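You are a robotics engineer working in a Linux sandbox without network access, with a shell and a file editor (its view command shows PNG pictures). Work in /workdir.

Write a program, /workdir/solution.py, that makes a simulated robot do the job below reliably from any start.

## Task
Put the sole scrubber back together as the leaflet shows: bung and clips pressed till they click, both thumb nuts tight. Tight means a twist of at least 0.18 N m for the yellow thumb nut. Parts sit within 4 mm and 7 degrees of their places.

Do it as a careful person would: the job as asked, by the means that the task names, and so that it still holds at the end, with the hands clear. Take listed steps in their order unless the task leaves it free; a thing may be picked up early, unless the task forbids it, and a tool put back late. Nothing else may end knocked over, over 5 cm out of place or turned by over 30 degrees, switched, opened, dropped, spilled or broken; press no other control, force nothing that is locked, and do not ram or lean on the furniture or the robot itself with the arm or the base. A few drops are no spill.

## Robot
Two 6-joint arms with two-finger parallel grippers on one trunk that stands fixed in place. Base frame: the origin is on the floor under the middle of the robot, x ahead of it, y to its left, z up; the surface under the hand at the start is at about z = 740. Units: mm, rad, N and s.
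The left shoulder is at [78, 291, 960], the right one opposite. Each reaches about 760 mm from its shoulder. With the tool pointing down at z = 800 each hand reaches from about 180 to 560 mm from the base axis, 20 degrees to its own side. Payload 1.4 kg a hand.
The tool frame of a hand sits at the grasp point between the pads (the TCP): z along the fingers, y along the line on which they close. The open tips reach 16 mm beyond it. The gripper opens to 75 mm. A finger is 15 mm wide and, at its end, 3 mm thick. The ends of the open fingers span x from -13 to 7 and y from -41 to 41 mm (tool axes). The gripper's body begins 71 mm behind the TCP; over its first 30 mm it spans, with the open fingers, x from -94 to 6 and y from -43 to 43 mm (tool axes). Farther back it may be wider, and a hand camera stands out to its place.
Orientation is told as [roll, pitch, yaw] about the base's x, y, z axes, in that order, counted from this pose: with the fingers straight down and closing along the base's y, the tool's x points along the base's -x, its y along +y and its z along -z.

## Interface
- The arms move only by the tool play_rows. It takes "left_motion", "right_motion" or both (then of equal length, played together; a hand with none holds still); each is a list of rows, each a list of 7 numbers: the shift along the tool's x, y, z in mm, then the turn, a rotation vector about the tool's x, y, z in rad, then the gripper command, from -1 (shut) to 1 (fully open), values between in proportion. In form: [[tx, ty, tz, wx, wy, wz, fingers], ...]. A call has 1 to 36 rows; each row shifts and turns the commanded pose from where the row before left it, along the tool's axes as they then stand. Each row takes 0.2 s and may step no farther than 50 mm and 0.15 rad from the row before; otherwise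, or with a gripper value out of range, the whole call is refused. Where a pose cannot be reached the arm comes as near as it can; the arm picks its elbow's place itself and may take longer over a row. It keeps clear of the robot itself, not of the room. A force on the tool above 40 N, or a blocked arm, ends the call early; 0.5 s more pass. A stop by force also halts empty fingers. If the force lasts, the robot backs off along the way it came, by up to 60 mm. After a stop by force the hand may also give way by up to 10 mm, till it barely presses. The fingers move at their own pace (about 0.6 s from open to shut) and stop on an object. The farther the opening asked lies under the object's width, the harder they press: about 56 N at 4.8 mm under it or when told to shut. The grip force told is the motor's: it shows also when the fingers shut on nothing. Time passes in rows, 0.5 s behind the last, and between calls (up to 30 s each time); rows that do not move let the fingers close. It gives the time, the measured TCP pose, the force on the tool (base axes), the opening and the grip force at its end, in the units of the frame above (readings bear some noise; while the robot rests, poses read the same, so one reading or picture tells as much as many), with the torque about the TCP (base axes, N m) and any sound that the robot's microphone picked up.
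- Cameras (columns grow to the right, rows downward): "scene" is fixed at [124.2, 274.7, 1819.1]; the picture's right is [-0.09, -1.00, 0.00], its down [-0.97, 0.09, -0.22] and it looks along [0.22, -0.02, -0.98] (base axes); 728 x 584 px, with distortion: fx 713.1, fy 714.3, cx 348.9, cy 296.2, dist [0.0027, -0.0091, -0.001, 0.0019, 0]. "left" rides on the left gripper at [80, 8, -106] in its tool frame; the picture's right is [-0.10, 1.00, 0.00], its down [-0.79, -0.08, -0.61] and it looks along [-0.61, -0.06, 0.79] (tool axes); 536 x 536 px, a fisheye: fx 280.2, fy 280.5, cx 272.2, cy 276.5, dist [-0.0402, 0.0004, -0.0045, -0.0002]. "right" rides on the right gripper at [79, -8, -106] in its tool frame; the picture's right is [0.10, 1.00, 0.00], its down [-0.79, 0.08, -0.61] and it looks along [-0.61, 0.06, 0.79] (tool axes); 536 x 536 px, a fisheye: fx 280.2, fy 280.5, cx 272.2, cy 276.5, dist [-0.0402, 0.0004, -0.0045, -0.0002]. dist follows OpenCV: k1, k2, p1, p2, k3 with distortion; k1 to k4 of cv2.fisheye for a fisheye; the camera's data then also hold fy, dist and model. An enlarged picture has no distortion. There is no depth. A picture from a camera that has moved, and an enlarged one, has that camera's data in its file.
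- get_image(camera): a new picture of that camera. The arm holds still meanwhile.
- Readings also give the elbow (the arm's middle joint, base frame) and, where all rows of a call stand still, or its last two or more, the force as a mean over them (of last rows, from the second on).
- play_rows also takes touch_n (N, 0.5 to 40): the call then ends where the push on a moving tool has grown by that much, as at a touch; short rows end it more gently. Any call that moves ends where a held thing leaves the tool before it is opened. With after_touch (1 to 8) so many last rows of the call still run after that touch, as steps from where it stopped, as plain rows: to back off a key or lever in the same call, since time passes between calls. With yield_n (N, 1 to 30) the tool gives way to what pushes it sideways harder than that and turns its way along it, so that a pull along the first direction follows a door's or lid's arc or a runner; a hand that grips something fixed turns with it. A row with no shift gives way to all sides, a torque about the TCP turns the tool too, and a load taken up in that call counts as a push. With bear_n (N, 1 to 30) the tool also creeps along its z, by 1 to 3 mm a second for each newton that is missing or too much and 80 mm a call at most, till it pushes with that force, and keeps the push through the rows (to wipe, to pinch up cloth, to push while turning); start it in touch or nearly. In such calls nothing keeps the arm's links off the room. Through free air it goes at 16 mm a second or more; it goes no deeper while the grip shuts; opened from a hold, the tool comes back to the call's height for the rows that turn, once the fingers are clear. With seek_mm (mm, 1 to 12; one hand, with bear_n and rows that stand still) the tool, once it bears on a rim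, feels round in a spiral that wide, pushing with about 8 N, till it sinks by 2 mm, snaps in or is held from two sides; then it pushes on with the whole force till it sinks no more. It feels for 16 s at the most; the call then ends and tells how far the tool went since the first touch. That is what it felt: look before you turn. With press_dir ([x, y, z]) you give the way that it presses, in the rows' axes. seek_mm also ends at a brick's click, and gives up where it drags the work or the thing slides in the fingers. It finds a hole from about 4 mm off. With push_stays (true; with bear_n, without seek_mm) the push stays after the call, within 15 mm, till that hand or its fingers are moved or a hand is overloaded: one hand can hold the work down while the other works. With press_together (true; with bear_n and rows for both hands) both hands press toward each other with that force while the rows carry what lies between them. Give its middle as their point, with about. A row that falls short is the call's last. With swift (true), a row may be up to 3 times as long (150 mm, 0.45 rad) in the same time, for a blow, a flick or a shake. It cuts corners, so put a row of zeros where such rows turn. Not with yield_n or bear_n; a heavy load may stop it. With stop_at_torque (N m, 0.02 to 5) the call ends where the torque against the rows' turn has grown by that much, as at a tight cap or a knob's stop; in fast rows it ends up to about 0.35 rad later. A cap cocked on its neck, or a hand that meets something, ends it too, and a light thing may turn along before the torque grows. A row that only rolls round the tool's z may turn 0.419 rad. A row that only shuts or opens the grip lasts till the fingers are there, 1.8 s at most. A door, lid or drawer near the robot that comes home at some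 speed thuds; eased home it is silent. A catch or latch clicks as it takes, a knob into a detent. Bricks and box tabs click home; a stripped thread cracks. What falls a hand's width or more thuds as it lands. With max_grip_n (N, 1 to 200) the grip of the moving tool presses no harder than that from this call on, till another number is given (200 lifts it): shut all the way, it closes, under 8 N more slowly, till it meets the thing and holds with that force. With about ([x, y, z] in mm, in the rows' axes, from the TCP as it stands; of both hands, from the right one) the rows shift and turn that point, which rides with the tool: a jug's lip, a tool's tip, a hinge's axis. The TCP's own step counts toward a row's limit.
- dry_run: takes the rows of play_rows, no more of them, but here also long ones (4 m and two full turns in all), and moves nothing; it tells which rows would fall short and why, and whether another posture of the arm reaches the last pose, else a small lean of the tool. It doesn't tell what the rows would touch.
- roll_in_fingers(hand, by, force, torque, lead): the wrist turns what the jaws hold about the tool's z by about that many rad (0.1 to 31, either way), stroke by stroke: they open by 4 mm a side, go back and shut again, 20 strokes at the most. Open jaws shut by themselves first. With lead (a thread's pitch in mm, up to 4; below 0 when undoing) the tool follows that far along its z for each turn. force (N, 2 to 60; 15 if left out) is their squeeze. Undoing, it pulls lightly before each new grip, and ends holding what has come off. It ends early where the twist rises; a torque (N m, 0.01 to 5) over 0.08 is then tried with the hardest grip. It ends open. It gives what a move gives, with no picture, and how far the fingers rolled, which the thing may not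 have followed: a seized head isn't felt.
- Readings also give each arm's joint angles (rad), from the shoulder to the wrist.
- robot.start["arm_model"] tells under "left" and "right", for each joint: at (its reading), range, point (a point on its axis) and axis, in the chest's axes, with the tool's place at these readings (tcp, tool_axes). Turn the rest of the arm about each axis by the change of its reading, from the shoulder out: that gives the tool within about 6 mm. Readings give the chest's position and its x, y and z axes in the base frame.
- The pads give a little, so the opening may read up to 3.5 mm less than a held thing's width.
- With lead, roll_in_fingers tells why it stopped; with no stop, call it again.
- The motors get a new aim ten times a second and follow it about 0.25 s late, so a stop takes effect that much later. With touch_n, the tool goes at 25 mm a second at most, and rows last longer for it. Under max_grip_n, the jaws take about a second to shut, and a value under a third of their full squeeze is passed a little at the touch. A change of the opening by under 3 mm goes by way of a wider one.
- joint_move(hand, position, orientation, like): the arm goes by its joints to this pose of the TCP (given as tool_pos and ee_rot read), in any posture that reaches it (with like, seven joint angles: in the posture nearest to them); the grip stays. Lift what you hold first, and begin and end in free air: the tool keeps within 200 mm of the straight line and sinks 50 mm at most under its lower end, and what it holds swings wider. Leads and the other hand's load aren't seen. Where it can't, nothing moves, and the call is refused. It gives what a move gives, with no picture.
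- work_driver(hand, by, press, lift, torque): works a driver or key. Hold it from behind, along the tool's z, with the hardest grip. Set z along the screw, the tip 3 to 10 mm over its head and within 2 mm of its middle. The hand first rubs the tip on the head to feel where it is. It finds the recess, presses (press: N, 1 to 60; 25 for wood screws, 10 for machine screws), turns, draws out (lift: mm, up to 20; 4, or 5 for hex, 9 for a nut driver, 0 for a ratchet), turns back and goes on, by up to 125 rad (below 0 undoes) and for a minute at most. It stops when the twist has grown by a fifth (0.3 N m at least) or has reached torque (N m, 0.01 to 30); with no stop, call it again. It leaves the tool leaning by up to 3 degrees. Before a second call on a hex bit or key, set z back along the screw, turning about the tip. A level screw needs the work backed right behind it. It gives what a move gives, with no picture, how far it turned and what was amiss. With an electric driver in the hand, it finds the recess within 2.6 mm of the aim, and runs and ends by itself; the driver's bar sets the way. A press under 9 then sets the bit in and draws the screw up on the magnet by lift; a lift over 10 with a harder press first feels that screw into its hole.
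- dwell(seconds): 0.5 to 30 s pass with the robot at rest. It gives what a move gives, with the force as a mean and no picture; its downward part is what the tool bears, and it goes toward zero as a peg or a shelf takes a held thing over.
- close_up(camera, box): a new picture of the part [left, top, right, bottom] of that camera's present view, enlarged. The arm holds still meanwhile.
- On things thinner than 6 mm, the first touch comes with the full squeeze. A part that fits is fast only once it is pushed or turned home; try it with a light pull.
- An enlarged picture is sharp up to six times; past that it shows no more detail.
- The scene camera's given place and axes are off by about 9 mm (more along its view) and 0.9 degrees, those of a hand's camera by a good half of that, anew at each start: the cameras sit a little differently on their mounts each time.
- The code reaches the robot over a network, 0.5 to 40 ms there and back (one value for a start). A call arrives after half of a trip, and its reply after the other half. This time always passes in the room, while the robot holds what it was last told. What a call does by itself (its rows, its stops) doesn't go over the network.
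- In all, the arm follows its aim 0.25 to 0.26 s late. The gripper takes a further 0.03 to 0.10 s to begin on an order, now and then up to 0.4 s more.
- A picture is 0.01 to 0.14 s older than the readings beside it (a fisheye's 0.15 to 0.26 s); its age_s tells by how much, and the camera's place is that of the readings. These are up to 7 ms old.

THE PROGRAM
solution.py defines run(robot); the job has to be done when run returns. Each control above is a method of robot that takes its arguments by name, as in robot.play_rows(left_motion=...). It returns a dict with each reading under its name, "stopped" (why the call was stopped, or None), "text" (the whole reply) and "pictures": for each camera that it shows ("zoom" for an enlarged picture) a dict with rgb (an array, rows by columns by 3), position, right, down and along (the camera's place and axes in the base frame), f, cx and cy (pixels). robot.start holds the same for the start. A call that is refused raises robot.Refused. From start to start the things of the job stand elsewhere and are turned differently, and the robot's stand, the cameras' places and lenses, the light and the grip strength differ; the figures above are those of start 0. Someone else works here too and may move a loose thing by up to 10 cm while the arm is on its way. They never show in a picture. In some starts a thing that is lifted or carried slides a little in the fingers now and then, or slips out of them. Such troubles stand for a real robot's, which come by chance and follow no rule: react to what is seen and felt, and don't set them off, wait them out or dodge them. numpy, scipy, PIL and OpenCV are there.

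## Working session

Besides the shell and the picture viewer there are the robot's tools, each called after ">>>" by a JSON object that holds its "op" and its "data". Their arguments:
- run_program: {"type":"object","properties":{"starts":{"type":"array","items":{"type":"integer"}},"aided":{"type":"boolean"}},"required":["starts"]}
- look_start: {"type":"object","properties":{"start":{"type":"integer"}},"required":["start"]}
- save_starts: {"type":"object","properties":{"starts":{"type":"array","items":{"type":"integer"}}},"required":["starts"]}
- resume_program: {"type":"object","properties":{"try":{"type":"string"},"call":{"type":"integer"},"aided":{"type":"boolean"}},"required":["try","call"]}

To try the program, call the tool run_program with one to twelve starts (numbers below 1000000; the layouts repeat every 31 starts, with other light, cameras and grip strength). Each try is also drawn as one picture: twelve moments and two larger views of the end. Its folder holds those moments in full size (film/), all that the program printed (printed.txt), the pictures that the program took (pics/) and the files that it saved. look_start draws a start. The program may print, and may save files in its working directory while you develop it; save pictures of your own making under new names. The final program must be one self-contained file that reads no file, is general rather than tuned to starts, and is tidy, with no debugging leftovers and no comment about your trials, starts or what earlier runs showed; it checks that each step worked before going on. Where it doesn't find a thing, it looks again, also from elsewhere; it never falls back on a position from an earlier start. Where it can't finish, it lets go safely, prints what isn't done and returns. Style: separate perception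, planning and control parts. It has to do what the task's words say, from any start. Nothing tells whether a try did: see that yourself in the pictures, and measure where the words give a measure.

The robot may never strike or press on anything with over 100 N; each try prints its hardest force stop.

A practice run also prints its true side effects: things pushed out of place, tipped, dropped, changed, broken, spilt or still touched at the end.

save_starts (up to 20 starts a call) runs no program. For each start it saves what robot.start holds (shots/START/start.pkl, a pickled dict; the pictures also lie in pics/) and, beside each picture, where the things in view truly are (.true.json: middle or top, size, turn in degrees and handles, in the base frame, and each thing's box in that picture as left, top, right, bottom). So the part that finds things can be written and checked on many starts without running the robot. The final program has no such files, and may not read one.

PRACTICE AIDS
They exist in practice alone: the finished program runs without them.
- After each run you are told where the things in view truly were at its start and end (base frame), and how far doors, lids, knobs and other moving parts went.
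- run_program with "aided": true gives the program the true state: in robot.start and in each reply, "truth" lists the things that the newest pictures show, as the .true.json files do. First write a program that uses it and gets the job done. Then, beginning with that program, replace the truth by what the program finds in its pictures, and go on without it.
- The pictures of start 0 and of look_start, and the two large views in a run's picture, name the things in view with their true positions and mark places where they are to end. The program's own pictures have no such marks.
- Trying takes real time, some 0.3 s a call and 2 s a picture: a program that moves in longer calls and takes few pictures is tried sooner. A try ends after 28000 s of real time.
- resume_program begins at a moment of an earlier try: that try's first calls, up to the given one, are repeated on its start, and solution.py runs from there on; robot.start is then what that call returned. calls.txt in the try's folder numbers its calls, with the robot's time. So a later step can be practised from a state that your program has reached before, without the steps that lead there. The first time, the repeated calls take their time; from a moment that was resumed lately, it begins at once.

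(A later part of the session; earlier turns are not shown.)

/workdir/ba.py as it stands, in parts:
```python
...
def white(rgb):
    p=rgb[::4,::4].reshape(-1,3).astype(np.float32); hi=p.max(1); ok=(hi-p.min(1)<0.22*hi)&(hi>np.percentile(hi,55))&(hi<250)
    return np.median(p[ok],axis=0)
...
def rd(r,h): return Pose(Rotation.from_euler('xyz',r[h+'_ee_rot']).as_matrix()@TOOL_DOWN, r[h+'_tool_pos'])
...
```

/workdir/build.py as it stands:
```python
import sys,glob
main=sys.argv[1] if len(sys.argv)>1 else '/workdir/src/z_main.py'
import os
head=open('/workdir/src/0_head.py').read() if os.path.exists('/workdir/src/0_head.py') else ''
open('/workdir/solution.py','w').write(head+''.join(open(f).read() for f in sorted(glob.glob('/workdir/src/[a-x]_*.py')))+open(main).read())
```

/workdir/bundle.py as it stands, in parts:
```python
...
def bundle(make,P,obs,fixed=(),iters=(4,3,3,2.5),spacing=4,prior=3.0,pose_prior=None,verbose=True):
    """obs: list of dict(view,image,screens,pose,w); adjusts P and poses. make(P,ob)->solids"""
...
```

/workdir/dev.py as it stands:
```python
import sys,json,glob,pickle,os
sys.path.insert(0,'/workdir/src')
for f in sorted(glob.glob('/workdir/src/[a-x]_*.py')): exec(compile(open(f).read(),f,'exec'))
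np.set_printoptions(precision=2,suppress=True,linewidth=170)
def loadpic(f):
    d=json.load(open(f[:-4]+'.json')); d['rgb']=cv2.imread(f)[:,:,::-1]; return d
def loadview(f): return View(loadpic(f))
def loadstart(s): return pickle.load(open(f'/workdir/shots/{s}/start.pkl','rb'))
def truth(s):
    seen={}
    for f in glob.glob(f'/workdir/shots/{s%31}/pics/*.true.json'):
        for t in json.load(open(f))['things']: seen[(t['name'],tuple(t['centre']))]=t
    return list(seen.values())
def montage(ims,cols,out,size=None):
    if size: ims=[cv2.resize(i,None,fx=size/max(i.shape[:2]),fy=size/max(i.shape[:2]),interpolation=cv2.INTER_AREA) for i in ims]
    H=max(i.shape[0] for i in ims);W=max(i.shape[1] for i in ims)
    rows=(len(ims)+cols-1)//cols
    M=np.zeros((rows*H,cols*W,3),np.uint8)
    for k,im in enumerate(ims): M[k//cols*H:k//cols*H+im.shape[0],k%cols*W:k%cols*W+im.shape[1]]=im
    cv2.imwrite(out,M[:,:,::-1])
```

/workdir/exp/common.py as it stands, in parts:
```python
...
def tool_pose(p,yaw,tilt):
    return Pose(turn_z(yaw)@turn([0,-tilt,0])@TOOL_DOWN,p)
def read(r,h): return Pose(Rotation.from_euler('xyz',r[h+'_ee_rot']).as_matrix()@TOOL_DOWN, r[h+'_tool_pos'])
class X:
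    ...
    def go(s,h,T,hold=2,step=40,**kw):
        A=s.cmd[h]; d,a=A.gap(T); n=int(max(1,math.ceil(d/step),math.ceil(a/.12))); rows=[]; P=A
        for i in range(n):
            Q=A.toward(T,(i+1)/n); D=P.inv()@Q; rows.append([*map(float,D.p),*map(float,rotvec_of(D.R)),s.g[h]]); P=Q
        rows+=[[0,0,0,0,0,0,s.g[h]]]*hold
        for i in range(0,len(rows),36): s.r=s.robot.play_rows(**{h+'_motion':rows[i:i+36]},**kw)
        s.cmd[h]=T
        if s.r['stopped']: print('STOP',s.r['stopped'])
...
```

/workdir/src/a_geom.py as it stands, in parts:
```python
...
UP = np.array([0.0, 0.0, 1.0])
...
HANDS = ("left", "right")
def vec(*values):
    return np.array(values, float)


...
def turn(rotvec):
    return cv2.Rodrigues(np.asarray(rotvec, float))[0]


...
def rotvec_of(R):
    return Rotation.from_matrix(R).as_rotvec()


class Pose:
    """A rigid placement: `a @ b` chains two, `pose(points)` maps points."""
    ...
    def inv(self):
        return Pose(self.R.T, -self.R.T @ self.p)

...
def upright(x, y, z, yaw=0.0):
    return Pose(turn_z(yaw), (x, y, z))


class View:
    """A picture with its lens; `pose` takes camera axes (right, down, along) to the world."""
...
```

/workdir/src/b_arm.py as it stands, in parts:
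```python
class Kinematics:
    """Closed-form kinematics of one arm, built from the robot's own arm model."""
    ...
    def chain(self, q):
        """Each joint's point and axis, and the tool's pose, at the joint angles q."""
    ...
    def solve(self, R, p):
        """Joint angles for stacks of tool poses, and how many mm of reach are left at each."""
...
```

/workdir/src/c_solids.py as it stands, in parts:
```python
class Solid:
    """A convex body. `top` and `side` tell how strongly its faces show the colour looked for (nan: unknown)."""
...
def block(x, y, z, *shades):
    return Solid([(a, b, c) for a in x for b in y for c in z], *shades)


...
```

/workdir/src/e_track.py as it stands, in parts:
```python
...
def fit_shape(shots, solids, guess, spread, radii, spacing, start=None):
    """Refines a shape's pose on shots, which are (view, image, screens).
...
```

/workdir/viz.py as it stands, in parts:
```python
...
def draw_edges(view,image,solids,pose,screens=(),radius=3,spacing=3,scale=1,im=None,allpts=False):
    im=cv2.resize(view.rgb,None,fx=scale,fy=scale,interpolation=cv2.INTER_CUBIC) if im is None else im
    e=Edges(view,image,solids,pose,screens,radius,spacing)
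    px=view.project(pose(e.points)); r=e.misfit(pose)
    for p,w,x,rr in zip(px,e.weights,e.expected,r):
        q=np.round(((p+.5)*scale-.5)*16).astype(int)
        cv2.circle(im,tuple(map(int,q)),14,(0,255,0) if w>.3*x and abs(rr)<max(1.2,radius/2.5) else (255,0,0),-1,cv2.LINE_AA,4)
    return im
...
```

View /workdir/tmp/a.png

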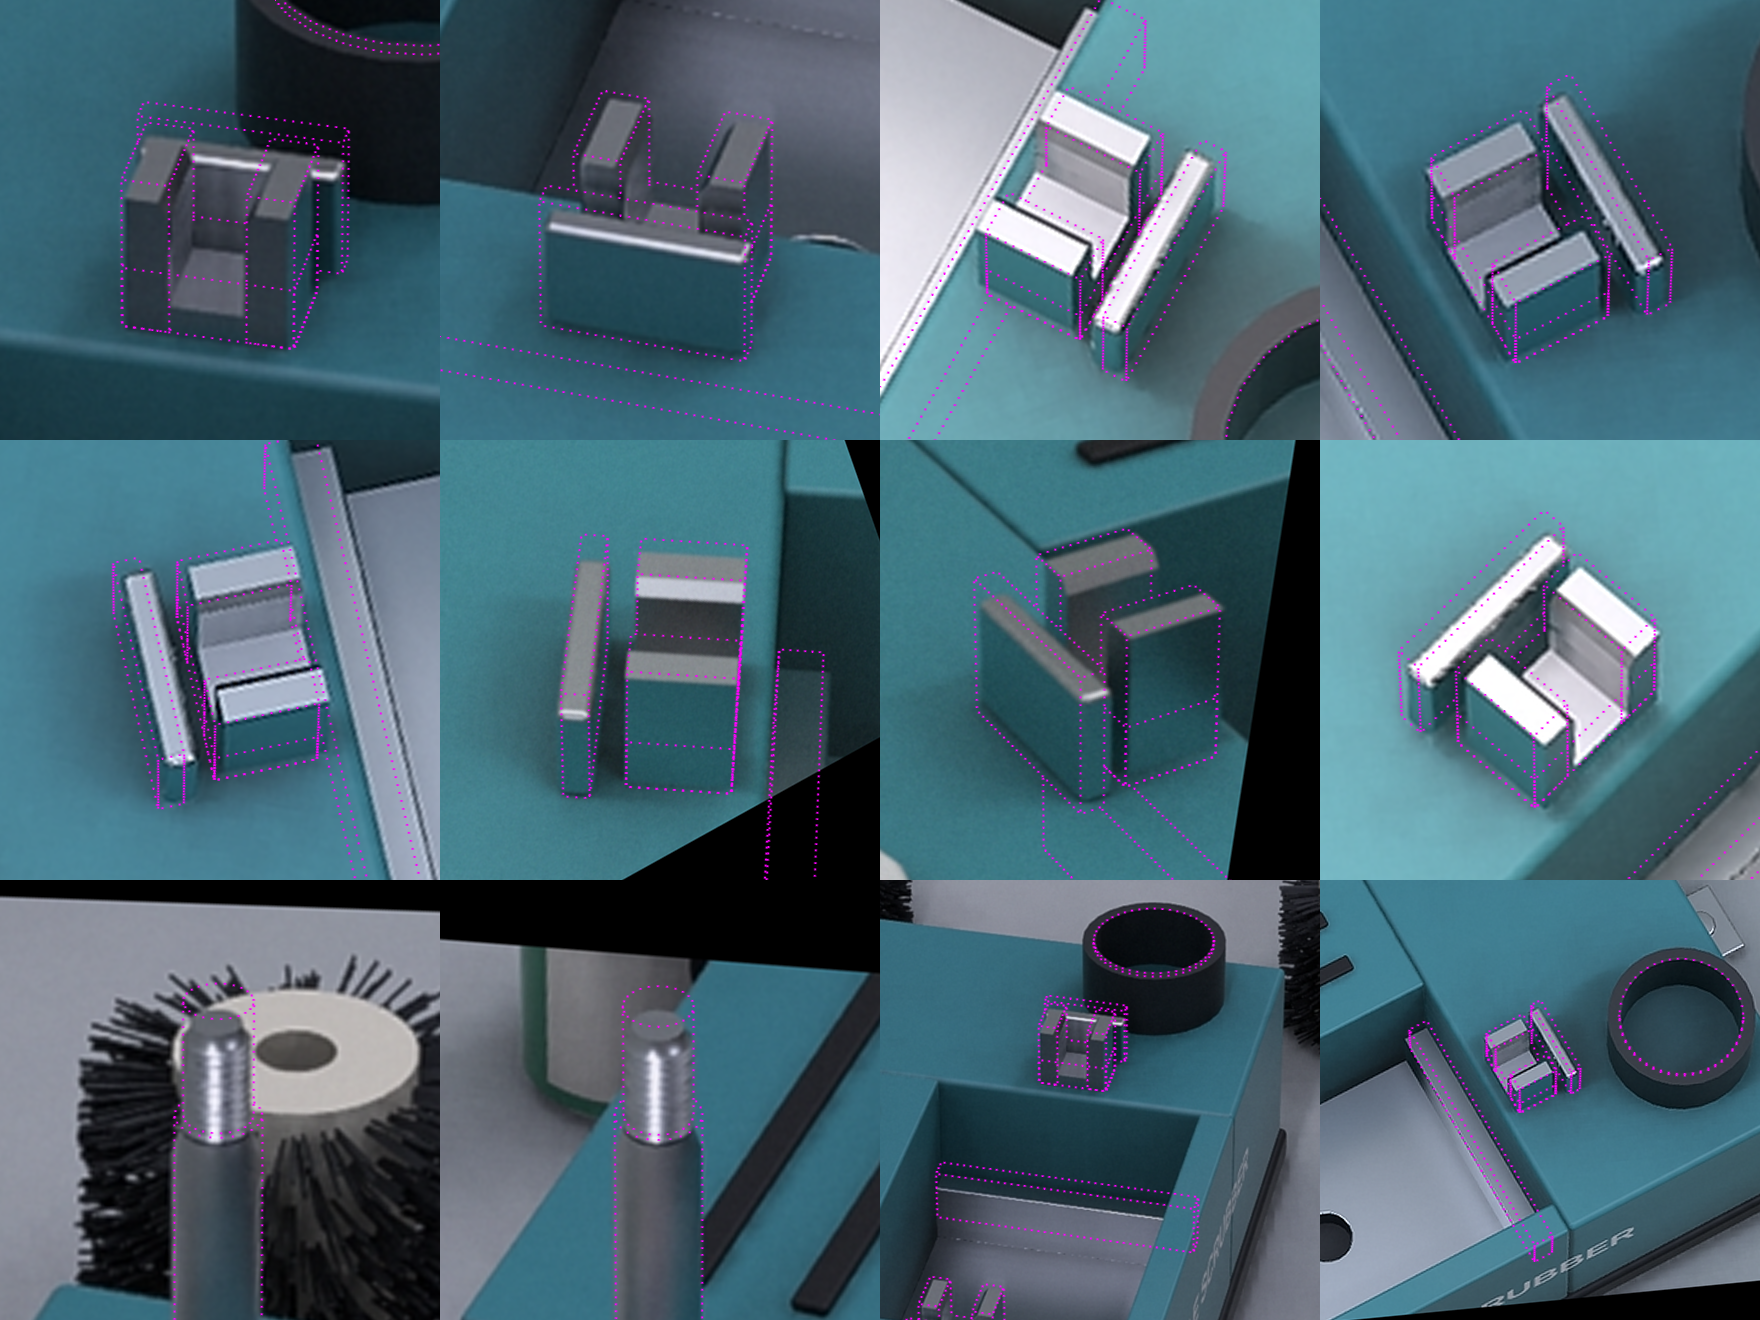

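```bash
cd /workdir
cat > t6.py <<'E'
from ba import *
logs={s:pickle.load(open(f'runs/006_start{s}/log.pkl','rb')) for s in (8,10,21)}
D={}
for s,i,h,R,p in pickle.load(open('tmp/ba1.pkl','rb')):
    if h=='scene' or s==4: continue
    l=logs[s]['log'][i]; v=View(l['pic']); k=Kinematics(logs[s]['start'],h)
    T=rd(l['r'],h); q=np.array(l['r'][h+'_joint angles'])[k.JOINTS]; prev=np.array(logs[s]['log'][i-1]['r'][h+'_joint angles'])[k.JOINTS]
    qc=k.solve(l['cmd'][0][None],l['cmd'][1][None])[0][0]; qr=k.solve(T.R[None],T.p[None])[0][0]
    pts,ax,TT=k.chain(q)
    com=[(pts[1]+pts[2])/2,pts[2],(pts[2]+pts[3])/2,pts[3],pts[4],TT(vec(-44,0,-110))]; m=[.5,.5,.5,.35,.35,.9]; own=[1,1,2,2,3,5]
    tau=np.array([sum(mm*np.cross(c-pts[j],-UP*9.81e-3)@ax[j] for c,mm,o in zip(com,m,own) if o>=j) for j in range(6)])
    D.setdefault((s,h),[]).append(dict(q=q,pts=pts,ax=ax,T=T,mount=T.inv()@v.pose,cam_base=v.pose.inv()@Pose(R,p),tau=tau,dirn=np.sign(q-prev),lag=qc-qr,i=i,cmd=Pose(*l['cmd'])))
def true_tool(d,dq):
    w=dq@d['ax']; t=dq@np.cross(d['ax'],d['T'].p-d['pts'])
    return Pose(turn(w)@d['T'].R,d['T'].p+t)
def fit(feats,show=False):
    out={}
    for s in (8,10,21):
        nf=len(feats); n=6+6+6*nf
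        def res(x,raw=False):
            B=upright(x[0],x[1],808,x[2]); r=[]
            for a,h in enumerate(HANDS):
                y=x[3+a*n:3+(a+1)*n]; M=Pose(turn(y[:3]),y[3:6])
                for d in D[(s,h)]:
                    dq=y[6:12]+sum(y[12+6*j:18+6*j]*f(d) for j,f in enumerate(feats))
                    Tm=B@d['cam_base'].inv()@(d['mount']@M).inv(); Tp=true_tool(d,dq)
                    r.append(np.r_[np.degrees(rotvec_of(Tm.R@Tp.R.T))/.15,(Tm.p-Tp.p)/.5])
            if raw: return np.array(r)*np.r_[[.15]*3,[.5]*3]
            pr=np.r_[[.01]*3,[4]*3,[.04]*6,[.03]*6*nf]
            return np.r_[np.ravel(r),x[3:]/np.r_[pr,pr]]
        d=D[(s,'left')][0]; B=d['T']@d['mount']@d['cam_base']
        x=least_squares(res,np.r_[B.p[:2],B.yaw,np.zeros(2*n)],loss='soft_l1',x_scale='jac').x
        r=res(x,True); print(s,'B',x[:2],np.degrees(x[2]).round(2),'rms',np.sqrt((r**2).mean(0)),'med',np.median(abs(r),0))
        if show:
            for a,h in enumerate(HANDS):
                y=x[3+a*n:3+(a+1)*n]; print('  ',h,'mount',np.degrees(y[:3]),y[3:6],'off',np.degrees(y[6:12]),*[np.degrees(y[12+6*j:18+6*j]) for j in range(nf)])
if __name__=='__main__':
    for d in D[(8,'left')][:10]: print(np.degrees(d['lag']),d['dirn'],d['tau'],d['T'].p-d['cmd'].p)
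    print('offsets'); fit([],True)
    print('tau'); fit([lambda d:d['tau']],True)
    print('tau+dir'); fit([lambda d:d['tau'],lambda d:d['dirn']],True)
    print('tau+sign'); fit([lambda d:d['tau'],lambda d:np.tanh(d['tau']/.05)],True)
E
python3 t6.py
```

```text
[ 0.2   0.56 -0.33  0.01 -0.28 -0.56] [ 1.  1. -1. -1. -1. -1.] [ 0.    8.74  4.74  0.2   0.07 -0.  ] [-0.01  2.76  2.52]
[ 0.25 -0.71  0.37  0.37  0.55  0.62] [ 1. -1.  1. -1.  1.  1.] [ 0.    8.33  4.66  0.08 -0.03  0.  ] [ 2.49 -2.05 -3.56]
[-0.31 -0.37  0.74 -0.6  -0.47  0.28] [-1.  1.  1. -1. -1.  1.] [ 0.    8.41  4.73  0.17  0.02 -0.  ] [ 0.36 -1.11  1.1 ]
[ 0.33 -0.21 -0.26 -0.38  0.54  0.55] [ 1.  0. -1. -1. -1.  1.] [0.   8.63 4.95 0.37 0.03 0.  ] [-1.26  2.71 -2.61]
[-0.09  0.78 -0.86  0.7   0.6   0.32] [-1. -1.  1.  1.  1.  1.] [ 0.    8.52  4.87  0.3  -0.17 -0.  ] [-2.09 -1.35  1.41]
[-0.4  -0.42 -0.53  0.32 -0.28 -0.03] [-1.  1. -1.  1. -1.  1.] [ 0.    8.4   4.7   0.13 -0.01 -0.  ] [-1.89 -1.08 -5.23]
[-0.22 -0.64  0.4   0.14 -0.31 -0.49] [-1. -1.  1. -1. -1. -1.] [ 0.    6.73  4.82  0.27  0.12 -0.  ] [ 1.44 -1.41 -1.83]
[ 0.37  0.82 -1.01  0.19  0.44  0.22] [ 1.  1. -1. -1.  1.  1.] [ 0.    7.41  4.82  0.28  0.05 -0.  ] [-2.36  2.93  0.41]
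[-0.06  0.54 -0.72 -0.37  0.42  0.31] [-1.  1. -1. -1.  1.  1.] [ 0.    8.14  5.24  0.66  0.04 -0.  ] [-4.77  0.28 -0.31]
[ 0.12  0.96 -0.94  0.53  0.34  0.34] [ 1.  1. -1.  1.  1.  1.] [ 0.    9.59  5.03  0.49 -0.03 -0.  ] [-0.78  0.94  3.  ]
offsets
8 B [474.9  -10.77] -90.46 rms [0.31 0.22 0.19 0.75 1.12 0.91] med [0.08 0.1  0.17 0.32 0.87 0.55]
   left mount [0.32 0.58 0.07] [  2.02   0.63 -11.55] off [ 0.44  0.04  0.99 -2.17  1.57  1.82]
   right mount [-0.11 -0.01  0.25] [-2.28  3.83  8.13] off [-0.45  0.23  0.79 -1.55 -0.46  1.35]
10 B [520.01  83.3 ] -90.77 rms [0.1  0.1  0.13 0.73 1.16 0.53] med [0.06 0.05 0.11 0.56 0.83 0.27]
   left mount [ 0.07 -0.11  0.03] [-0.21 -1.46 12.42] off [ 1.04  0.36  0.28 -0.93  0.26 -1.21]
   right mount [-0.19  0.18  0.16] [-1.24 -1.22  0.42] off [-0.66  0.67 -0.16  1.37  0.92 -0.89]
21 B [412.   142.19] -89.61 rms [0.21 0.26 0.18 0.98 1.01 0.87] med [0.12 0.13 0.14 0.45 0.61 0.48]
   left mount [ 0.14  0.02 -0.13] [ -3.77   3.33 -10.19] off [ 0.44  0.09  2.1  -0.44  2.69  3.46]
   right mount [-0.17  0.1   0.35] [-1.95  1.93 -9.71] off [ 0.18  0.4   1.01  0.75 -0.03  0.33]
tau
8 B [472.71  -9.13] -90.22 rms [0.3  0.19 0.19 0.74 1.1  0.85] med [0.07 0.08 0.17 0.23 0.85 0.46]
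   left mount [0.24 0.61 0.06] [  2.32  -0.17 -10.51] off [ 0.55 -1.63  2.86 -2.35  1.61  2.15] [ 0.    0.11 -0.22  0.41  1.    0.  ]
   right mount [-0.14 -0.04  0.24] [-2.24  2.58  9.3 ] off [-0.15 -0.33  1.5  -1.57 -0.47  1.38] [ 0.    0.03 -0.14  0.72  0.35  0.  ]
10 B [518.32  84.09] -90.69 rms [0.08 0.08 0.13 0.69 1.13 0.51] med [0.05 0.05 0.11 0.49 0.75 0.26]
   left mount [-0.09 -0.09  0.04] [-0.33 -3.36 14.04] off [ 1.04 -0.58  0.45 -0.81  0.29 -1.14] [-0.    0.05  0.    0.61  1.12 -0.  ]
   right mount [-0.33  0.14  0.14] [-1.22 -1.8   1.01] off [-0.48  0.37  0.71  1.38  0.93 -0.79] [-0.    0.01 -0.14  0.23  0.84 -0.  ]
21 B [410.51 143.66] -89.47 rms [0.2  0.22 0.18 0.97 0.94 0.86] med [0.12 0.09 0.12 0.44 0.61 0.38]
   left mount [ 0.09 -0.   -0.1 ] [-3.31  0.91 -6.43] off [ 0.46 -1.32  0.37  0.28  2.73  3.65] [0.   0.1  0.33 0.46 2.84 0.01]
   right mount [-0.29  0.07  0.35] [-1.91  1.11 -8.56] off [ 0.41  0.25 -1.39  1.2   0.02  0.4 ] [-0.    0.02  0.4  -0.1   1.23 -0.  ]
tau+dir
8 B [475.95 -10.43] -90.39 rms [0.29 0.22 0.11 0.55 0.49 0.82] med [0.05 0.11 0.07 0.31 0.29 0.6 ]
   left mount [0.29 0.53 0.08] [  2.14   0.69 -11.03] off [ 0.33 -0.33  2.14 -2.18  1.63  1.87] [ 0.    0.05 -0.28  0.42 -0.31  0.  ] [-0.18 -0.08 -0.01  0.05 -0.13 -0.05]
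   right mount [-0.18  0.01  0.23] [-2.39  3.75  8.41] off [-0.47  0.13  1.03 -1.55 -0.46  1.26] [-0.    0.03 -0.13  0.56  0.22  0.  ] [-0.14 -0.08 -0.06 -0.01 -0.08 -0.01]
10 B [519.3  86.4] -90.77 rms [0.06 0.08 0.07 0.33 0.26 0.4 ] med [0.03 0.04 0.05 0.14 0.13 0.26]
   left mount [-0.15 -0.2  -0.  ] [-0.6  -3.83 13.04] off [ 0.69 -0.45  0.54 -0.69  0.3  -1.51] [-0.    0.06 -0.07  0.4   1.21 -0.  ] [-0.18 -0.04 -0.03 -0.04 -0.09 -0.06]
   right mount [-0.35  0.06  0.08] [-1.14 -0.08 -0.03] off [-0.31  1.02 -0.27  1.36  0.9  -0.56] [ 0.    0.01 -0.08  0.35  0.19  0.  ] [-0.18 -0.02  0.02 -0.   -0.09 -0.04]
21 B [412.24 143.38] -89.64 rms [0.18 0.2  0.14 0.62 0.58 0.81] med [0.08 0.08 0.1  0.31 0.35 0.26]
   left mount [ 0.13 -0.06 -0.07] [-3.24  1.53 -7.01] off [ 0.34 -0.8  -0.08  0.23  2.73  3.43] [0.   0.08 0.37 0.3  0.48 0.01] [-0.11 -0.01  0.02  0.07 -0.1  -0.04]
   right mount [-0.26  0.06  0.3 ] [-1.84  1.68 -8.58] off [ 0.33  0.57 -0.96  1.1  -0.04  0.47] [-0.    0.01  0.28  0.02  0.48 -0.  ] [-0.16 -0.06 -0.03 -0.04 -0.07 -0.06]
tau+sign
8 B [472.75  -8.91] -90.2 rms [0.29 0.19 0.19 0.71 1.09 0.85] med [0.06 0.09 0.17 0.23 0.8  0.45]
   left mount [0.21 0.61 0.06] [  2.28  -0.27 -10.43] off [ 0.52 -1.08  2.01 -2.56  1.61  2.14] [-0.    0.11 -0.24  0.45  0.29  0.  ] [-0.   -0.58  0.98  0.23  0.11  0.01]
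   right mount [-0.09 -0.03  0.23] [-2.25  2.74  9.05] off [-0.13 -0.18  0.97 -2.37 -0.47  1.4 ] [ 0.    0.03 -0.15  0.56  0.91  0.  ] [-0.   -0.1   0.53  0.81 -0.12  0.01]
10 B [518.17  84.22] -90.68 rms [0.08 0.08 0.13 0.69 1.12 0.51] med [0.04 0.05 0.11 0.48 0.78 0.27]
   left mount [-0.17 -0.08  0.05] [-0.33 -3.54 14.28] off [ 1.03 -0.41  0.39 -0.49  0.29 -1.13] [-0.    0.06 -0.03  0.7   0.69 -0.  ] [ 0.   -0.23  0.22 -0.28  0.12 -0.05]
   right mount [-0.47  0.13  0.13] [-1.2  -1.66  1.27] off [-0.47  0.26  0.51  0.94  0.93 -0.77] [ 0.    0.01 -0.15  0.27 -0.16 -0.  ] [-0.    0.14  0.29  0.51  0.19 -0.04]
21 B [410.32 143.94] -89.44 rms [0.21 0.22 0.18 0.93 0.93 0.86] med [0.1  0.09 0.12 0.41 0.64 0.38]
   left mount [ 0.06  0.03 -0.08] [-3.14  0.82 -6.41] off [ 0.46 -0.88  0.38  0.13  2.7   3.68] [-0.    0.1   0.3   0.3  -0.05  0.01] [-0.   -0.48  0.21  0.24  0.27  0.13]
   right mount [-0.27  0.08  0.35] [-1.89  1.13 -8.59] off [ 0.44  0.19 -0.98  0.79  0.01  0.4 ] [-0.    0.02  0.41 -0.12  1.57 -0.  ] [-0.    0.11 -0.53  0.43 -0.07 -0.06]
```

```bash
cd /workdir
cat exp/common.py > exp/e3.py; cat >> exp/e3.py <<'E'
def run(robot):
    x=X(robot); h='left'; k=x.k[h]; out=[]
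    x.go('right',tool_pose(vec(200,-450,1000),-.6,0))
    def Q(T): return k.solve(T.R[None],T.p[None])[0][0]
    def rec(tag): out.append((tag,Q(x.cmd[h]),Q(read(x.r,h)),x.r[h+'_force'],x.r[h+'_moment'],x.r['time_s'],x.r['stopped'],read(x.r,h).p,x.cmd[h].p))
    x.g[h]=-1
    for T0 in (tool_pose(vec(500,100,930),-.4,.4),tool_pose(vec(330,200,900),0,0)):
        x.go(h,T0); q0=Q(T0); rec('go')
        for a in [.3,.6,.9,1.2,1.5,1.8,2.1,2.2,2.3,2.4,2.1,1.8,1.5,1.2,.9,.6,.3,0,-.1,-.2,-.3,1.5,1.5,1.5,-1,-1,-1]:
            x.go(h,k.chain(q0+np.radians(a)*vec(1,1,-1,1,1,1))[2],hold=0); rec(a)
    P={10:(330,180),21:(330,230),8:(300,170)}
    p=(330,180) if abs(robot.start['left_tool_pos'][0]-221.3)<3 else (300,170) if abs(robot.start['left_tool_pos'][0]-253.3)<3 else (335,235)
    x.go(h,tool_pose(vec(*p,790),0,0.15)); rec('go')
    for z in (775,768,762,756,750,744,738,732,726,720,714,708,714,720,732,744,756,768,780):
        x.go(h,tool_pose(vec(*p,z),0,0.15),hold=1); rec(z)
    x.r=robot.play_rows(left_motion=[[0,0,5,0,0,0,-1]]*12,touch_n=3); print(x.r['text']); rec('touch')
    x.r=robot.play_rows(left_motion=[[0,0,0,0,0,0,-1]]*3); rec('still')
    x.r=robot.play_rows(left_motion=[[0,0,0,0,0,0,-1]]*10,bear_n=20); print(x.r['text'][:600]); rec('bear')
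    x.r=robot.play_rows(left_motion=[[0,0,0,0,0,0,-1]]*3); rec('still')
    x.r=robot.play_rows(left_motion=[[0,0,-15,0,0,0,-1]]*3); rec('up45')
    pickle.dump(out,open('log.pkl','wb'))
E
python3 build.py exp/e3.py
```

```text
(no output)
```

>>> {"op": "run_program", "data": {"starts": [10,8]}}

```text
start 10: the program ran to its end; ended at 74 s after 82 calls; force stops 1, the hardest at 42 N; side effects: none; picture: runs/008_start10/film.png
truly, at the start (base frame, mm): steel sieve middle [391.0, 392.0, 748.0], turned 105.0 degrees; blue roller brush middle [575.0, 378.0, 771.0], turned -88.0 degrees; green soap bottle middle [386.0, 71.0, 782.0], turned 75.0 degrees; black side brush middle [663.0, -49.0, 767.0], turned 119.0 degrees; black side brush middle [519.0, -219.0, 767.0], turned 165.0 degrees; red drain bung middle [494.0, 375.0, 760.0], turned -88.0 degrees; orange axle clip middle [386.0, -58.0, 753.0], turned -163.0 degrees; yellow thumb nut middle [455.0, -115.0, 748.0], turned -10.0 degrees; orange axle clip middle [417.0, 292.0, 753.0], turned -7.0 degrees; yellow thumb nut middle [415.0, -170.0, 748.0], turned -36.0 degrees; left cork footbed middle [435.0, 662.0, 747.0], turned 0.0 degrees; wooden draining board middle [542.0, 377.0, 748.0], turned -88.0 degrees
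truly, at the end (base frame, mm): steel sieve middle [391.0, 392.0, 748.0], turned 105.0 degrees; blue roller brush middle [575.0, 378.0, 771.0], turned -88.0 degrees; green soap bottle middle [386.0, 71.0, 782.0], turned 75.0 degrees; black side brush middle [663.0, -49.0, 767.0], turned 119.0 degrees; black side brush middle [519.0, -219.0, 767.0], turned 165.0 degrees; red drain bung middle [494.0, 375.0, 760.0], turned -88.0 degrees; orange axle clip middle [386.0, -58.0, 753.0], turned -163.0 degrees; yellow thumb nut middle [455.0, -115.0, 748.0], turned -10.0 degrees; orange axle clip middle [417.0, 292.0, 753.0], turned -7.0 degrees; yellow thumb nut middle [415.0, -170.0, 748.0], turned -36.0 degrees; wooden draining board middle [542.0, 377.0, 748.0], turned -88.0 degrees; leaflet middle [710.0, 351.0, 883.0], turned -89.0 degrees
STOP stopped in row 2 (left hand): the force on the tool passed its limit at 42 N (the readings are from after the stop); the commanded pose is now the measured one
time_s: 67.9
left_tool_pos: [343.8, 179.3, 768.3]
left_ee_rot: [0.007, -0.141, 0.002]
left_force: [0.2, 0.7, 0.6]
left_moment: [0.04, 0.04, 0.05]
left_opening: 0.0
left_grasp_force: 0.0
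left_joint angles: [0.382, 0.482, 0.0, 2.133, 0.398, 1.63, 0.379]
left_elbow: [192.1, 247.0, 1194.1]
right_tool_pos: [199.8, -449.0, 999.4]
right_ee_rot: [0.0, 0.01, -0.591]
right_force: [0.5, 0.0, -0.3]
right_moment: [0.01, -0.02, -0.04]
right_opening: 75.0
right_grasp_force: 0.0
right_joint angles: [-0.775, -0.082, 0.0, 1.829, 1.407, 1.573, -0.185]
right_elbow: [58.8, -298.8, 1223.1]
left joints allow a turn about the tool's z of: [2.618, -1.745]
chest position: [-0.0, -0.1, 959.9]
chest axes: [[1.0, 0.0, 0.0], [0.0, 1.0, 0.0], [0.0, 0.0, 1.0]]
stops so far: 1, the hardest at 42 N
time_s: 71.5
left_tool_pos: [345.0, 179.1, 755.0]
left_ee_rot: [0.003, -0.126, -0.002]
left_force: [-4.5, 1.8, 19.9]
left_mean force: [-3.14, 1.26, 13.45]
left_moment: [0.04, 0.04, 0.06]
left_opening: 0.0
left_grasp_force: 0.1
left_joint angles: [0.377, 0.534, 0.0, 2.119, 0.374, 1.621, 0.372]
left_elbow: [203.9, 242.9, 1187.0]
right_tool_pos: [199.8, -449.0, 999.5]
right_ee_rot: [0.0, 0.01, -0.591]
right_force: [-0.3, 0.3, 0.4]
right_mean force: [0.07, 0.09, 0.16]
right_moment: [-0.01, 0.03, -0.03]
right_opening: 75.0
right_grasp_force: 0.1
right_joint angles: [-0.775, -0.082, 0.0, 1.829, 1.40

start 8: the program ran to its end; ended at 76 s after 82 calls; force stops 1, the hardest at 44 N; side effects: none; picture: runs/008_start8/film.png
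truly, at the start (base frame, mm): steel sieve middle [332.0, 300.0, 748.0], turned -52.0 degrees; blue roller brush middle [476.0, 267.0, 771.0], turned 93.0 degrees; green soap bottle middle [596.0, -107.0, 782.0], turned -82.0 degrees; black side brush middle [555.0, -236.0, 767.0], turned 61.0 degrees; black side brush middle [370.0, -233.0, 767.0], turned -131.0 degrees; red drain bung middle [441.0, 265.0, 760.0], turned -90.0 degrees; orange axle clip middle [304.0, -142.0, 753.0], turned 75.0 degrees; yellow thumb nut middle [333.0, 10.0, 748.0], turned 175.0 degrees; orange axle clip middle [350.0, 65.0, 753.0], turned -141.0 degrees; yellow thumb nut middle [427.0, -385.0, 748.0], turned -37.0 degrees; wooden draining board middle [490.0, 265.0, 748.0], turned -90.0 degrees
truly, at the end (base frame, mm): steel sieve middle [332.0, 300.0, 748.0], turned -52.0 degrees; blue roller brush middle [476.0, 267.0, 771.0], turned 93.0 degrees; green soap bottle middle [596.0, -107.0, 782.0], turned -82.0 degrees; black side brush middle [555.0, -236.0, 767.0], turned 61.0 degrees; black side brush middle [370.0, -233.0, 767.0], turned -131.0 degrees; red drain bung middle [441.0, 265.0, 760.0], turned -90.0 degrees; orange axle clip middle [304.0, -142.0, 753.0], turned 75.0 degrees; yellow thumb nut middle [333.0, 10.0, 748.0], turned 175.0 degrees; orange axle clip middle [350.0, 65.0, 753.0], turned -141.0 degrees; yellow thumb nut middle [427.0, -385.0, 748.0], turned -37.0 degrees; wooden draining board middle [490.0, 265.0, 748.0], turned -90.0 degrees; leaflet middle [662.0, 262.0, 883.0], turned -93.0 degrees; left cork footbed middle [385.0, 562.0, 747.0], turned 0.0 degrees; red instep strap middle [525.0, 555.0, 772.0], turned 0.0 degrees
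STOP stopped in row 2 (left hand): the force on the tool passed its limit at 44 N (the readings are from after the stop); the commanded pose is now the measured one
time_s: 70.0
left_tool_pos: [312.6, 167.0, 762.4]
left_ee_rot: [0.0, -0.138, -0.005]
left_force: [-1.5, -0.4, 0.5]
left_moment: [0.03, 0.03, 0.06]
left_opening: 0.0
left_grasp_force: 0.0
left_joint angles: [0.454, 0.438, 0.0, 2.241, 0.337, 1.63, 0.445]
left_elbow: [178.9, 242.0, 1199.0]
right_tool_pos: [198.3, -451.0, 998.2]
right_ee_rot: [-0.001, 0.0, -0.602]
right_force: [0.3, 0.3, -0.2]
right_moment: [0.01, -0.01, -0.04]
right_opening: 75.0
right_grasp_force: 0.0
right_joint angles: [-0.787, -0.091, 0.0, 1.84, 1.393, 1.573, -0.187]
right_elbow: [57.2, -297.1, 1223.0]
left joints allow a turn about the tool's z of: [2.618, -1.571]
chest position: [0.1, 0.1, 960.0]
chest axes: [[1.0, 0.0, 0.0], [0.0, 1.0, 0.0], [0.0, 0.0, 1.0]]
stops so far: 1, the hardest at 44 N
time_s: 73.7
left_tool_pos: [313.4, 167.0, 755.1]
left_ee_rot: [-0.002, -0.131, -0.006]
left_force: [-5.1, 2.0, 21.5]
left_mean force: [-3.71, 1.45, 16.11]
left_moment: [0.0, -0.01, 0.08]
left_opening: 0.0
left_grasp_force: 0.1
left_joint angles: [0.45, 0.466, 0.0, 2.239, 0.318, 1.625, 0.44]
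left_elbow: [185.0, 240.1, 1196.0]
right_tool_pos: [198.3, -451.1, 998.2]
right_ee_rot: [-0.001, 0.0, -0.602]
right_force: [0.2, -0.3, -0.8]
right_mean force: [-0.05, 0.07, 0.12]
right_moment: [0.03, 0.0, 0.0]
right_opening: 75.0
right_grasp_force: 0.0
right_joint angles: [-0.787, -0.091, 0.0, 1.84, 1.393,
```

```bash
cd /workdir; python3 - <<'E'
from dev import *
for s in (10,8):
    L=pickle.load(open(f'runs/008_start{s}/log.pkl','rb'))
    for i,(tag,qc,q,F,M,t,st,p,pc) in enumerate(L):
        if s==8 and not (i<28 or i>75): continue
        if s==10 and 28<=i<56 and i%3: continue
        print(tag,np.degrees(qc-q),np.array(F),*((p,pc[2]) if i>55 else ()),st or '')
E
```

```text
go [ 0.54  0.97 -0.94 -0.07  0.75  0.55] [-3.4  2.2 -1.6] 
0.3 [ 0.41  0.45  0.06 -0.15  0.46  0.4 ] [-2.4  1.1 -1. ] 
0.6 [ 0.45  0.86 -0.48  0.38  0.54  0.46] [-1.6  0.3 -0.8] 
0.9 [ 0.43  0.76 -0.47  0.37  0.59  0.15] [ 0.3 -0.1 -0.5] 
1.2 [ 0.27  0.9  -0.72  0.59  0.36  0.39] [ 0.1 -0.7  0.1] 
1.5 [ 0.28  0.64 -0.5   0.28  0.46  0.25] [-4.3  2.1 -1.5] 
1.8 [ 0.42  0.92 -0.74  0.54  0.7   0.4 ] [-2.7  1.5 -1. ] 
2.1 [ 0.29  1.02 -0.96  0.74  0.33  0.3 ] [-3.7  1.5 -0.5] 
2.2 [ 0.29  1.   -0.9   0.74  0.36  0.2 ] [-2.5  1.9 -0.7] 
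2.3 [ 0.33  0.67 -0.39  0.37  0.49  0.34] [-0.2  0.2 -0.4] 
2.4 [ 0.39  0.65 -0.31  0.3   0.59  0.4 ] [-1.9  1.4 -0.2] 
2.1 [ 0.12  0.41 -0.11  0.05  0.3   0.12] [-3.7  1.9 -0.8] 
1.8 [ 0.03  0.16  0.28 -0.17  0.02 -0.08] [ 0.6 -1.2  0.9] 
1.5 [-0.18 -0.13  0.61 -0.51 -0.29 -0.4 ] [-1.  -0.3 -0.1] 
1.2 [-0.31 -0.29  0.17 -0.08 -0.55 -0.59] [ 3.  -2.3  0.5] 
0.9 [-0.35 -0.73  0.74 -0.61 -0.65 -0.39] [ 2.4 -1.6  0.2] 
0.6 [-0.22 -0.98  0.56 -0.62 -0.33 -0.29] [ 3.2 -1.   0.5] 
0.3 [-0.21 -0.98  0.48 -0.37 -0.23 -0.39] [ 4.4 -1.5  0.9] 
0 [-0.22 -1.35  0.93 -0.8  -0.49 -0.59] [ 2.8 -1.8  0.6] 
-0.1 [-0.14 -0.8   0.18 -0.17 -0.18 -0.35] [ 3.6 -3.1  0.4] 
-0.2 [-0.19 -0.88  0.29 -0.3  -0.26 -0.41] [ 3.7 -2.1 -0.2] 
-0.3 [-0.16 -0.98  0.38 -0.39 -0.32 -0.39] [ 3.8 -1.1  1.1] 
1.5 [ 0.34  0.58 -0.2   0.14  0.2   0.2 ] [-4.4  2.1 -1.4] 
1.5 [ 0.32  0.56 -0.14  0.11  0.24  0.29] [-2.9  2.6  0.1] 
1.5 [ 0.32  0.56 -0.14  0.11  0.24  0.29] [-2.4  3.  -2. ] 
-1 [-0.31 -1.29  0.49 -0.47 -0.42 -0.31] [ 3.9 -2.1  1.2] 
-1 [-0.27 -1.41  0.69 -0.66 -0.4  -0.28] [ 3.1 -1.7  1. ] 
-1 [-0.27 -1.41  0.71 -0.69 -0.4  -0.28] [ 3.1 -1.5  1.3] 
0.6 [ 0.11 -0.19 -0.14  0.48  0.14  0.23] [-1.7  1.2 -0.8] 
1.5 [ 0.3   0.62 -0.58  0.43  0.28  0.13] [-1.7  1.5 -0.8] 
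2.2 [ 0.19  0.61 -0.78  0.59  0.28  0.18] [-2.8  1.3 -0.7] 
2.1 [ 0.06  0.43 -0.6   0.49  0.18  0.16] [-1.1  1.8  0.4] 
1.2 [-0.31 -0.43  0.32 -0.27 -0.37 -0.48] [ 0.  -0.4 -0.6] 
0.3 [-0.39 -0.51  0.14 -0.05 -0.61 -0.51] [ 2.7 -1.5 -0.5] 
-0.2 [-0.45 -1.1   0.65 -0.56 -0.66 -0.68] [ 2.  -1.4  0.6] 
1.5 [ 0.45  0.82 -0.73  0.48  0.37  0.28] [-2.9  1.1 -0.7] 
-1 [-0.21 -0.73  0.28 -0.2  -0.45 -0.49] [ 2.5 -1.7  0. ] 
go [ 0.39  0.77  0.31 -0.37  0.39  0.43] [-0.1 -0.9  0.6] [333.1 180.  794.8] 790.0 
775 [ 0.31  0.71  0.26 -0.49  0.41  0.33] [-1.3 -0.3  1.8] [332.1 179.8 779.3] 775.0 
768 [ 0.28  0.59  0.36 -0.58  0.45  0.3 ] [-1.4  1.7  2.2] [332.1 179.5 772. ] 768.0 
762 [ 0.26  0.61  0.4  -0.54  0.41  0.29] [0.8 0.9 0.8] [332.7 179.3 766.2] 762.0 
756 [ 0.33  0.51  0.55 -0.56  0.47  0.35] [ 0.6 -0.6  1. ] [333.5 179.2 760.1] 756.0 
750 [ 0.3   0.93  0.54 -1.    0.41  0.32] [-0.4  0.5  6.3] [333.2 179.3 756.1] 750.0 
744 [ 0.29  2.01  0.69 -2.22  0.41  0.31] [-2.7  0.6 10.4] [333.1 179.3 755.8] 744.0 
738 [ 0.28  3.12  0.77 -3.42  0.41  0.3 ] [-2.5  2.4 15.3] [332.9 179.3 755.5] 738.0 
732 [ 0.29  4.17  0.96 -4.77  0.45  0.31] [-4.7  2.8 22. ] [332.8 179.3 755.2] 732.0 
726 [ 0.19  5.1   1.34 -6.32  0.29  0.2 ] [-4.   3.8 27.7] [332.9 179.1 754.8] 726.0 
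720 [ 0.23  5.92  1.63 -7.85  0.34  0.21] [-5.6  2.3 31.8] [332.3 179.4 753.7] 720.0 
714 [ 0.24  6.65  1.81 -9.23  0.37  0.31] [-5.6  3.7 35. ] [331.2 179.9 751.8] 714.0 
708 [  0.6    8.33   2.46 -12.8   -0.25   0.66] [-0.1  1.1  1.5] [329.6 184.8 756.2] 708.0 stopped in row 2 (left hand): the force on the tool passed its limit at 42 N (the readings are from after the stop); the commanded pose is now the measured one
714 [  0.6    7.16   2.5  -11.15  -0.2    0.74] [0.8 1.3 0.3] [331.6 183.9 756.4] 714.0 
720 [  0.6    6.43   2.48 -10.72  -0.2    0.72] [ 0.4  0.4 -1.5] [330.  184.5 758.9] 720.0 
732 [  0.48   6.23   2.55 -10.59  -0.21   0.61] [-0.5 -0.1 -1.4] [328.6 184.4 770.4] 732.0 
744 [  0.44   5.71   3.08 -10.72  -0.18   0.56] [ 0.5  0.8 -1.4] [328.6 184.  781.8] 744.0 
756 [  0.49   5.27   3.66 -10.86  -0.17   0.61] [ 0.5  0.5 -1.1] [329.3 184.  793.9] 756.0 
768 [  0.47   4.88   4.21 -10.88  -0.16   0.6 ] [-0.1  0.5 -1.7] [330.2 183.5 806.2] 768.0 
780 [  0.47   4.36   4.8  -10.95  -0.16   0.6 ] [-0.3 -0.3 -1.3] [330.9 183.2 818.2] 780.0 
touch [ 0.74 -4.48  3.53  0.36 -0.1   0.58] [0.2 0.7 0.6] [343.8 179.3 768.3] 780.0 
still [ 0.73 -4.46  3.5   0.37 -0.1   0.58] [-0.3  0.2  1.1] [343.7 179.3 768.3] 780.0 
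bear [ 1.04 -7.39  4.12  1.99  0.5   1.08] [-4.5  1.8 19.9] [345.  179.1 755. ] 780.0 
still [ 1.04 -7.39  4.12  1.99  0.5   1.08] [-4.4  1.4 19.7] [345.  179.1 755. ] 780.0 
up45 [ 0.85 -3.64  3.68 -0.83  0.48  1.03] [ 2.1 -0.6 -1.3] [342.3 179.1 773.2] 780.0 
go [-0.26  1.15 -1.22 -0.34 -0.46 -0.3 ] [-3.6  1.9 -0.8] 
0.3 [-0.04  0.71 -0.86  0.03 -0.22 -0.02] [-4.2  2.1 -1.3] 
0.6 [ 0.11  1.15 -1.42  0.56  0.2   0.31] [-1.2  0.9 -0.3] 
0.9 [ 0.33  0.83 -0.97  0.33  0.37  0.52] [-4.3  2.7 -1.9] 
1.2 [ 0.22  0.87 -0.85  0.4   0.31  0.23] [-0.1  1.2  0. ] 
1.5 [ 0.38  0.78 -0.77  0.42  0.59  0.45] [-3.5  2.2 -1.5] 
1.8 [ 0.14  0.78 -0.86  0.6   0.2   0.13] [-5.1  2.5 -0.9] 
2.1 [ 0.34  0.72 -0.51  0.37  0.46  0.44] [-1.   0.9  1.1] 
2.2 [ 0.31  0.77 -0.57  0.48  0.52  0.42] [0.  1.7 0.2] 
2.3 [ 0.41  0.87 -0.76  0.67  0.62  0.52] [-1.2  0.8 -0.1] 
2.4 [ 0.27  0.52 -0.26  0.02  0.41  0.18] [-4.1  1.7 -1.2] 
2.1 [ 0.02  0.2   0.08 -0.31  0.13 -0.08] [-1.7  1.2 -0.1] 
1.8 [-0.11 -0.12  0.31 -0.51 -0.15 -0.33] [-4.3  2.2 -1.8] 
1.5 [-0.27 -0.34  0.6  -0.68 -0.05 -0.28] [ 1.7 -0.6  0.6] 
1.2 [-0.4  -0.67  0.52 -0.45 -0.39 -0.53] [ 2.6 -1.6  0.5] 
0.9 [-0.26 -0.63 -0.02  0.02 -0.17 -0.2 ] [ 0.2 -0.3  0.3] 
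0.6 [-0.21 -0.82  0.14 -0.19 -0.19 -0.49] [ 3.9 -2.3 -0.1] 
0.3 [-0.17 -1.04  0.34 -0.33 -0.05 -0.26] [ 3.8 -2.6  0.5] 
0 [-0.27 -0.84  0.33 -0.24 -0.36 -0.37] [ 4.5 -2.5  0.8] 
-0.1 [-0.32 -1.02  0.51 -0.41 -0.48 -0.53] [ 1.1 -0.6  0.4] 
-0.2 [-0.27 -1.01  0.41 -0.24 -0.1  -0.27] [ 3.8 -1.7  0. ] 
-0.3 [-0.24 -1.03  0.48 -0.49 -0.22 -0.31] [-0.3  0.   0.1] 
1.5 [ 0.46  0.85 -1.25  0.76  0.37  0.31] [-2.3  0.8 -0.9] 
1.5 [ 0.47  0.85 -1.24  0.75  0.43  0.32] [-3.   2.4 -0.7] 
1.5 [ 0.46  0.83 -1.22  0.75  0.43  0.31] [-3.4  1.1 -0.5] 
-1 [-0.43 -1.29  0.72 -0.53 -0.33 -0.11] [ 3.  -1.7  0.5] 
-1 [-0.41 -1.27  0.7  -0.54 -0.33 -0.08] [ 4.1 -2.2  0.2] 
-1 [-0.4  -1.25  0.68 -0.53 -0.37 -0.18] [ 3.2 -1.3  0.7] 
touch [ 0.72 -5.66  2.95  2.15  0.43  0.96] [-1.5 -0.4  0.5] [312.6 167.  762.4] 780.0 
still [ 0.74 -5.67  2.94  2.18  0.43  0.98] [-0.4 -0.7  1.9] [312.6 167.1 762.3] 780.0 
bear [ 0.93 -7.33  3.19  3.29  0.74  1.21] [-5.1  2.  21.5] [313.4 167.  755.1] 780.0 
still [ 0.93 -7.33  3.19  3.29  0.74  1.21] [-4.7  2.  20.9] [313.4 167.  755.1] 780.0 
up45 [ 0.71 -2.93  3.07 -1.29  0.77  1.26] [ 1.5 -1.5 -1.1] [307.9 168.4 775.9] 780.0 
```

```bash
cd /workdir
cat > t7.py <<'E'
from ba import *
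from bundle import bundle
def dark(v,w): return 1-v.rgb.astype(np.float32).mean(2)/w.mean()
PF=dict(zt=16,xf=7,xb0=-6,t0=3,i0=0,z1=0,xb1=-20,t1=6,i1=0,z2=-13,xb2=-32,t2=11,i2=0,z3=-32,xb3=-55,t3=20,i3=0,z4=-45,xb4=-80,t4=26,i4=0,xf4=7)
def fingers(P,o):
    S=[block((-97,9),(-50,50),(-86,-56))]; h=o['key']/2
    for s in (-1,1):
        prof=[(P['zt' if k==0 else f'z{k}'],P[f'xb{k}'],P[f't{k}'],P[f'i{k}'],P['xf']+(P['xf4']-P['xf'])*k/4) for k in range(5)]
        for a in range(4): S.append(Solid([(x,s*(h+y),z) for z,xb,t,i,xf in prof[a:a+2] for x in (xf,xb) for y in (i,t)],1,1))
        S.append(block((-99,10),(s*(h-1),s*(h+30)),(-58,P['z4'])))
    return S
if __name__=='__main__':
    ims=[]
    for s,i in ((10,5),(8,6),(21,25),(10,26)):
        l=pickle.load(open(f'runs/006_start{s}/log.pkl','rb'))['log'][i]; v=View(l['pic']); S=fingers(PF,dict(key=75)); F=dark(v,white(v.rgb))
        p,q,c=fit_shape([(v,F,[])],S,rd(l['r'],l['hand']),[.008]*3+[6]*3,(16,10,6,4,3),2); print(q,(rd(l['r'],l['hand']).inv()@p).p,np.degrees(rotvec_of((rd(l['r'],l['hand']).inv()@p).R)))
        v.rgb=(255*(v.rgb/255.)**.55).astype(np.uint8)
        ims.append(draw_edges(v,F,S,p,scale=2,spacing=1.5)[420:940,120:1020])
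    montage(ims,2,'tmp/a.png')
E
python3 t7.py
```

```text
0.31059523604586475 [ 1.02 -0.76 -5.45] [ 0.06 -0.05 -0.02]
0.16044780106422807 [-2.55 -1.61 -1.17] [-0.   -0.01  0.02]
0.5067800741347852 [-4.37  1.19  0.07] [-0.02  0.07  0.02]
0.45838882620699156 [-1.48  0.2  -4.8 ] [ 0.02  0.05 -0.01]
```

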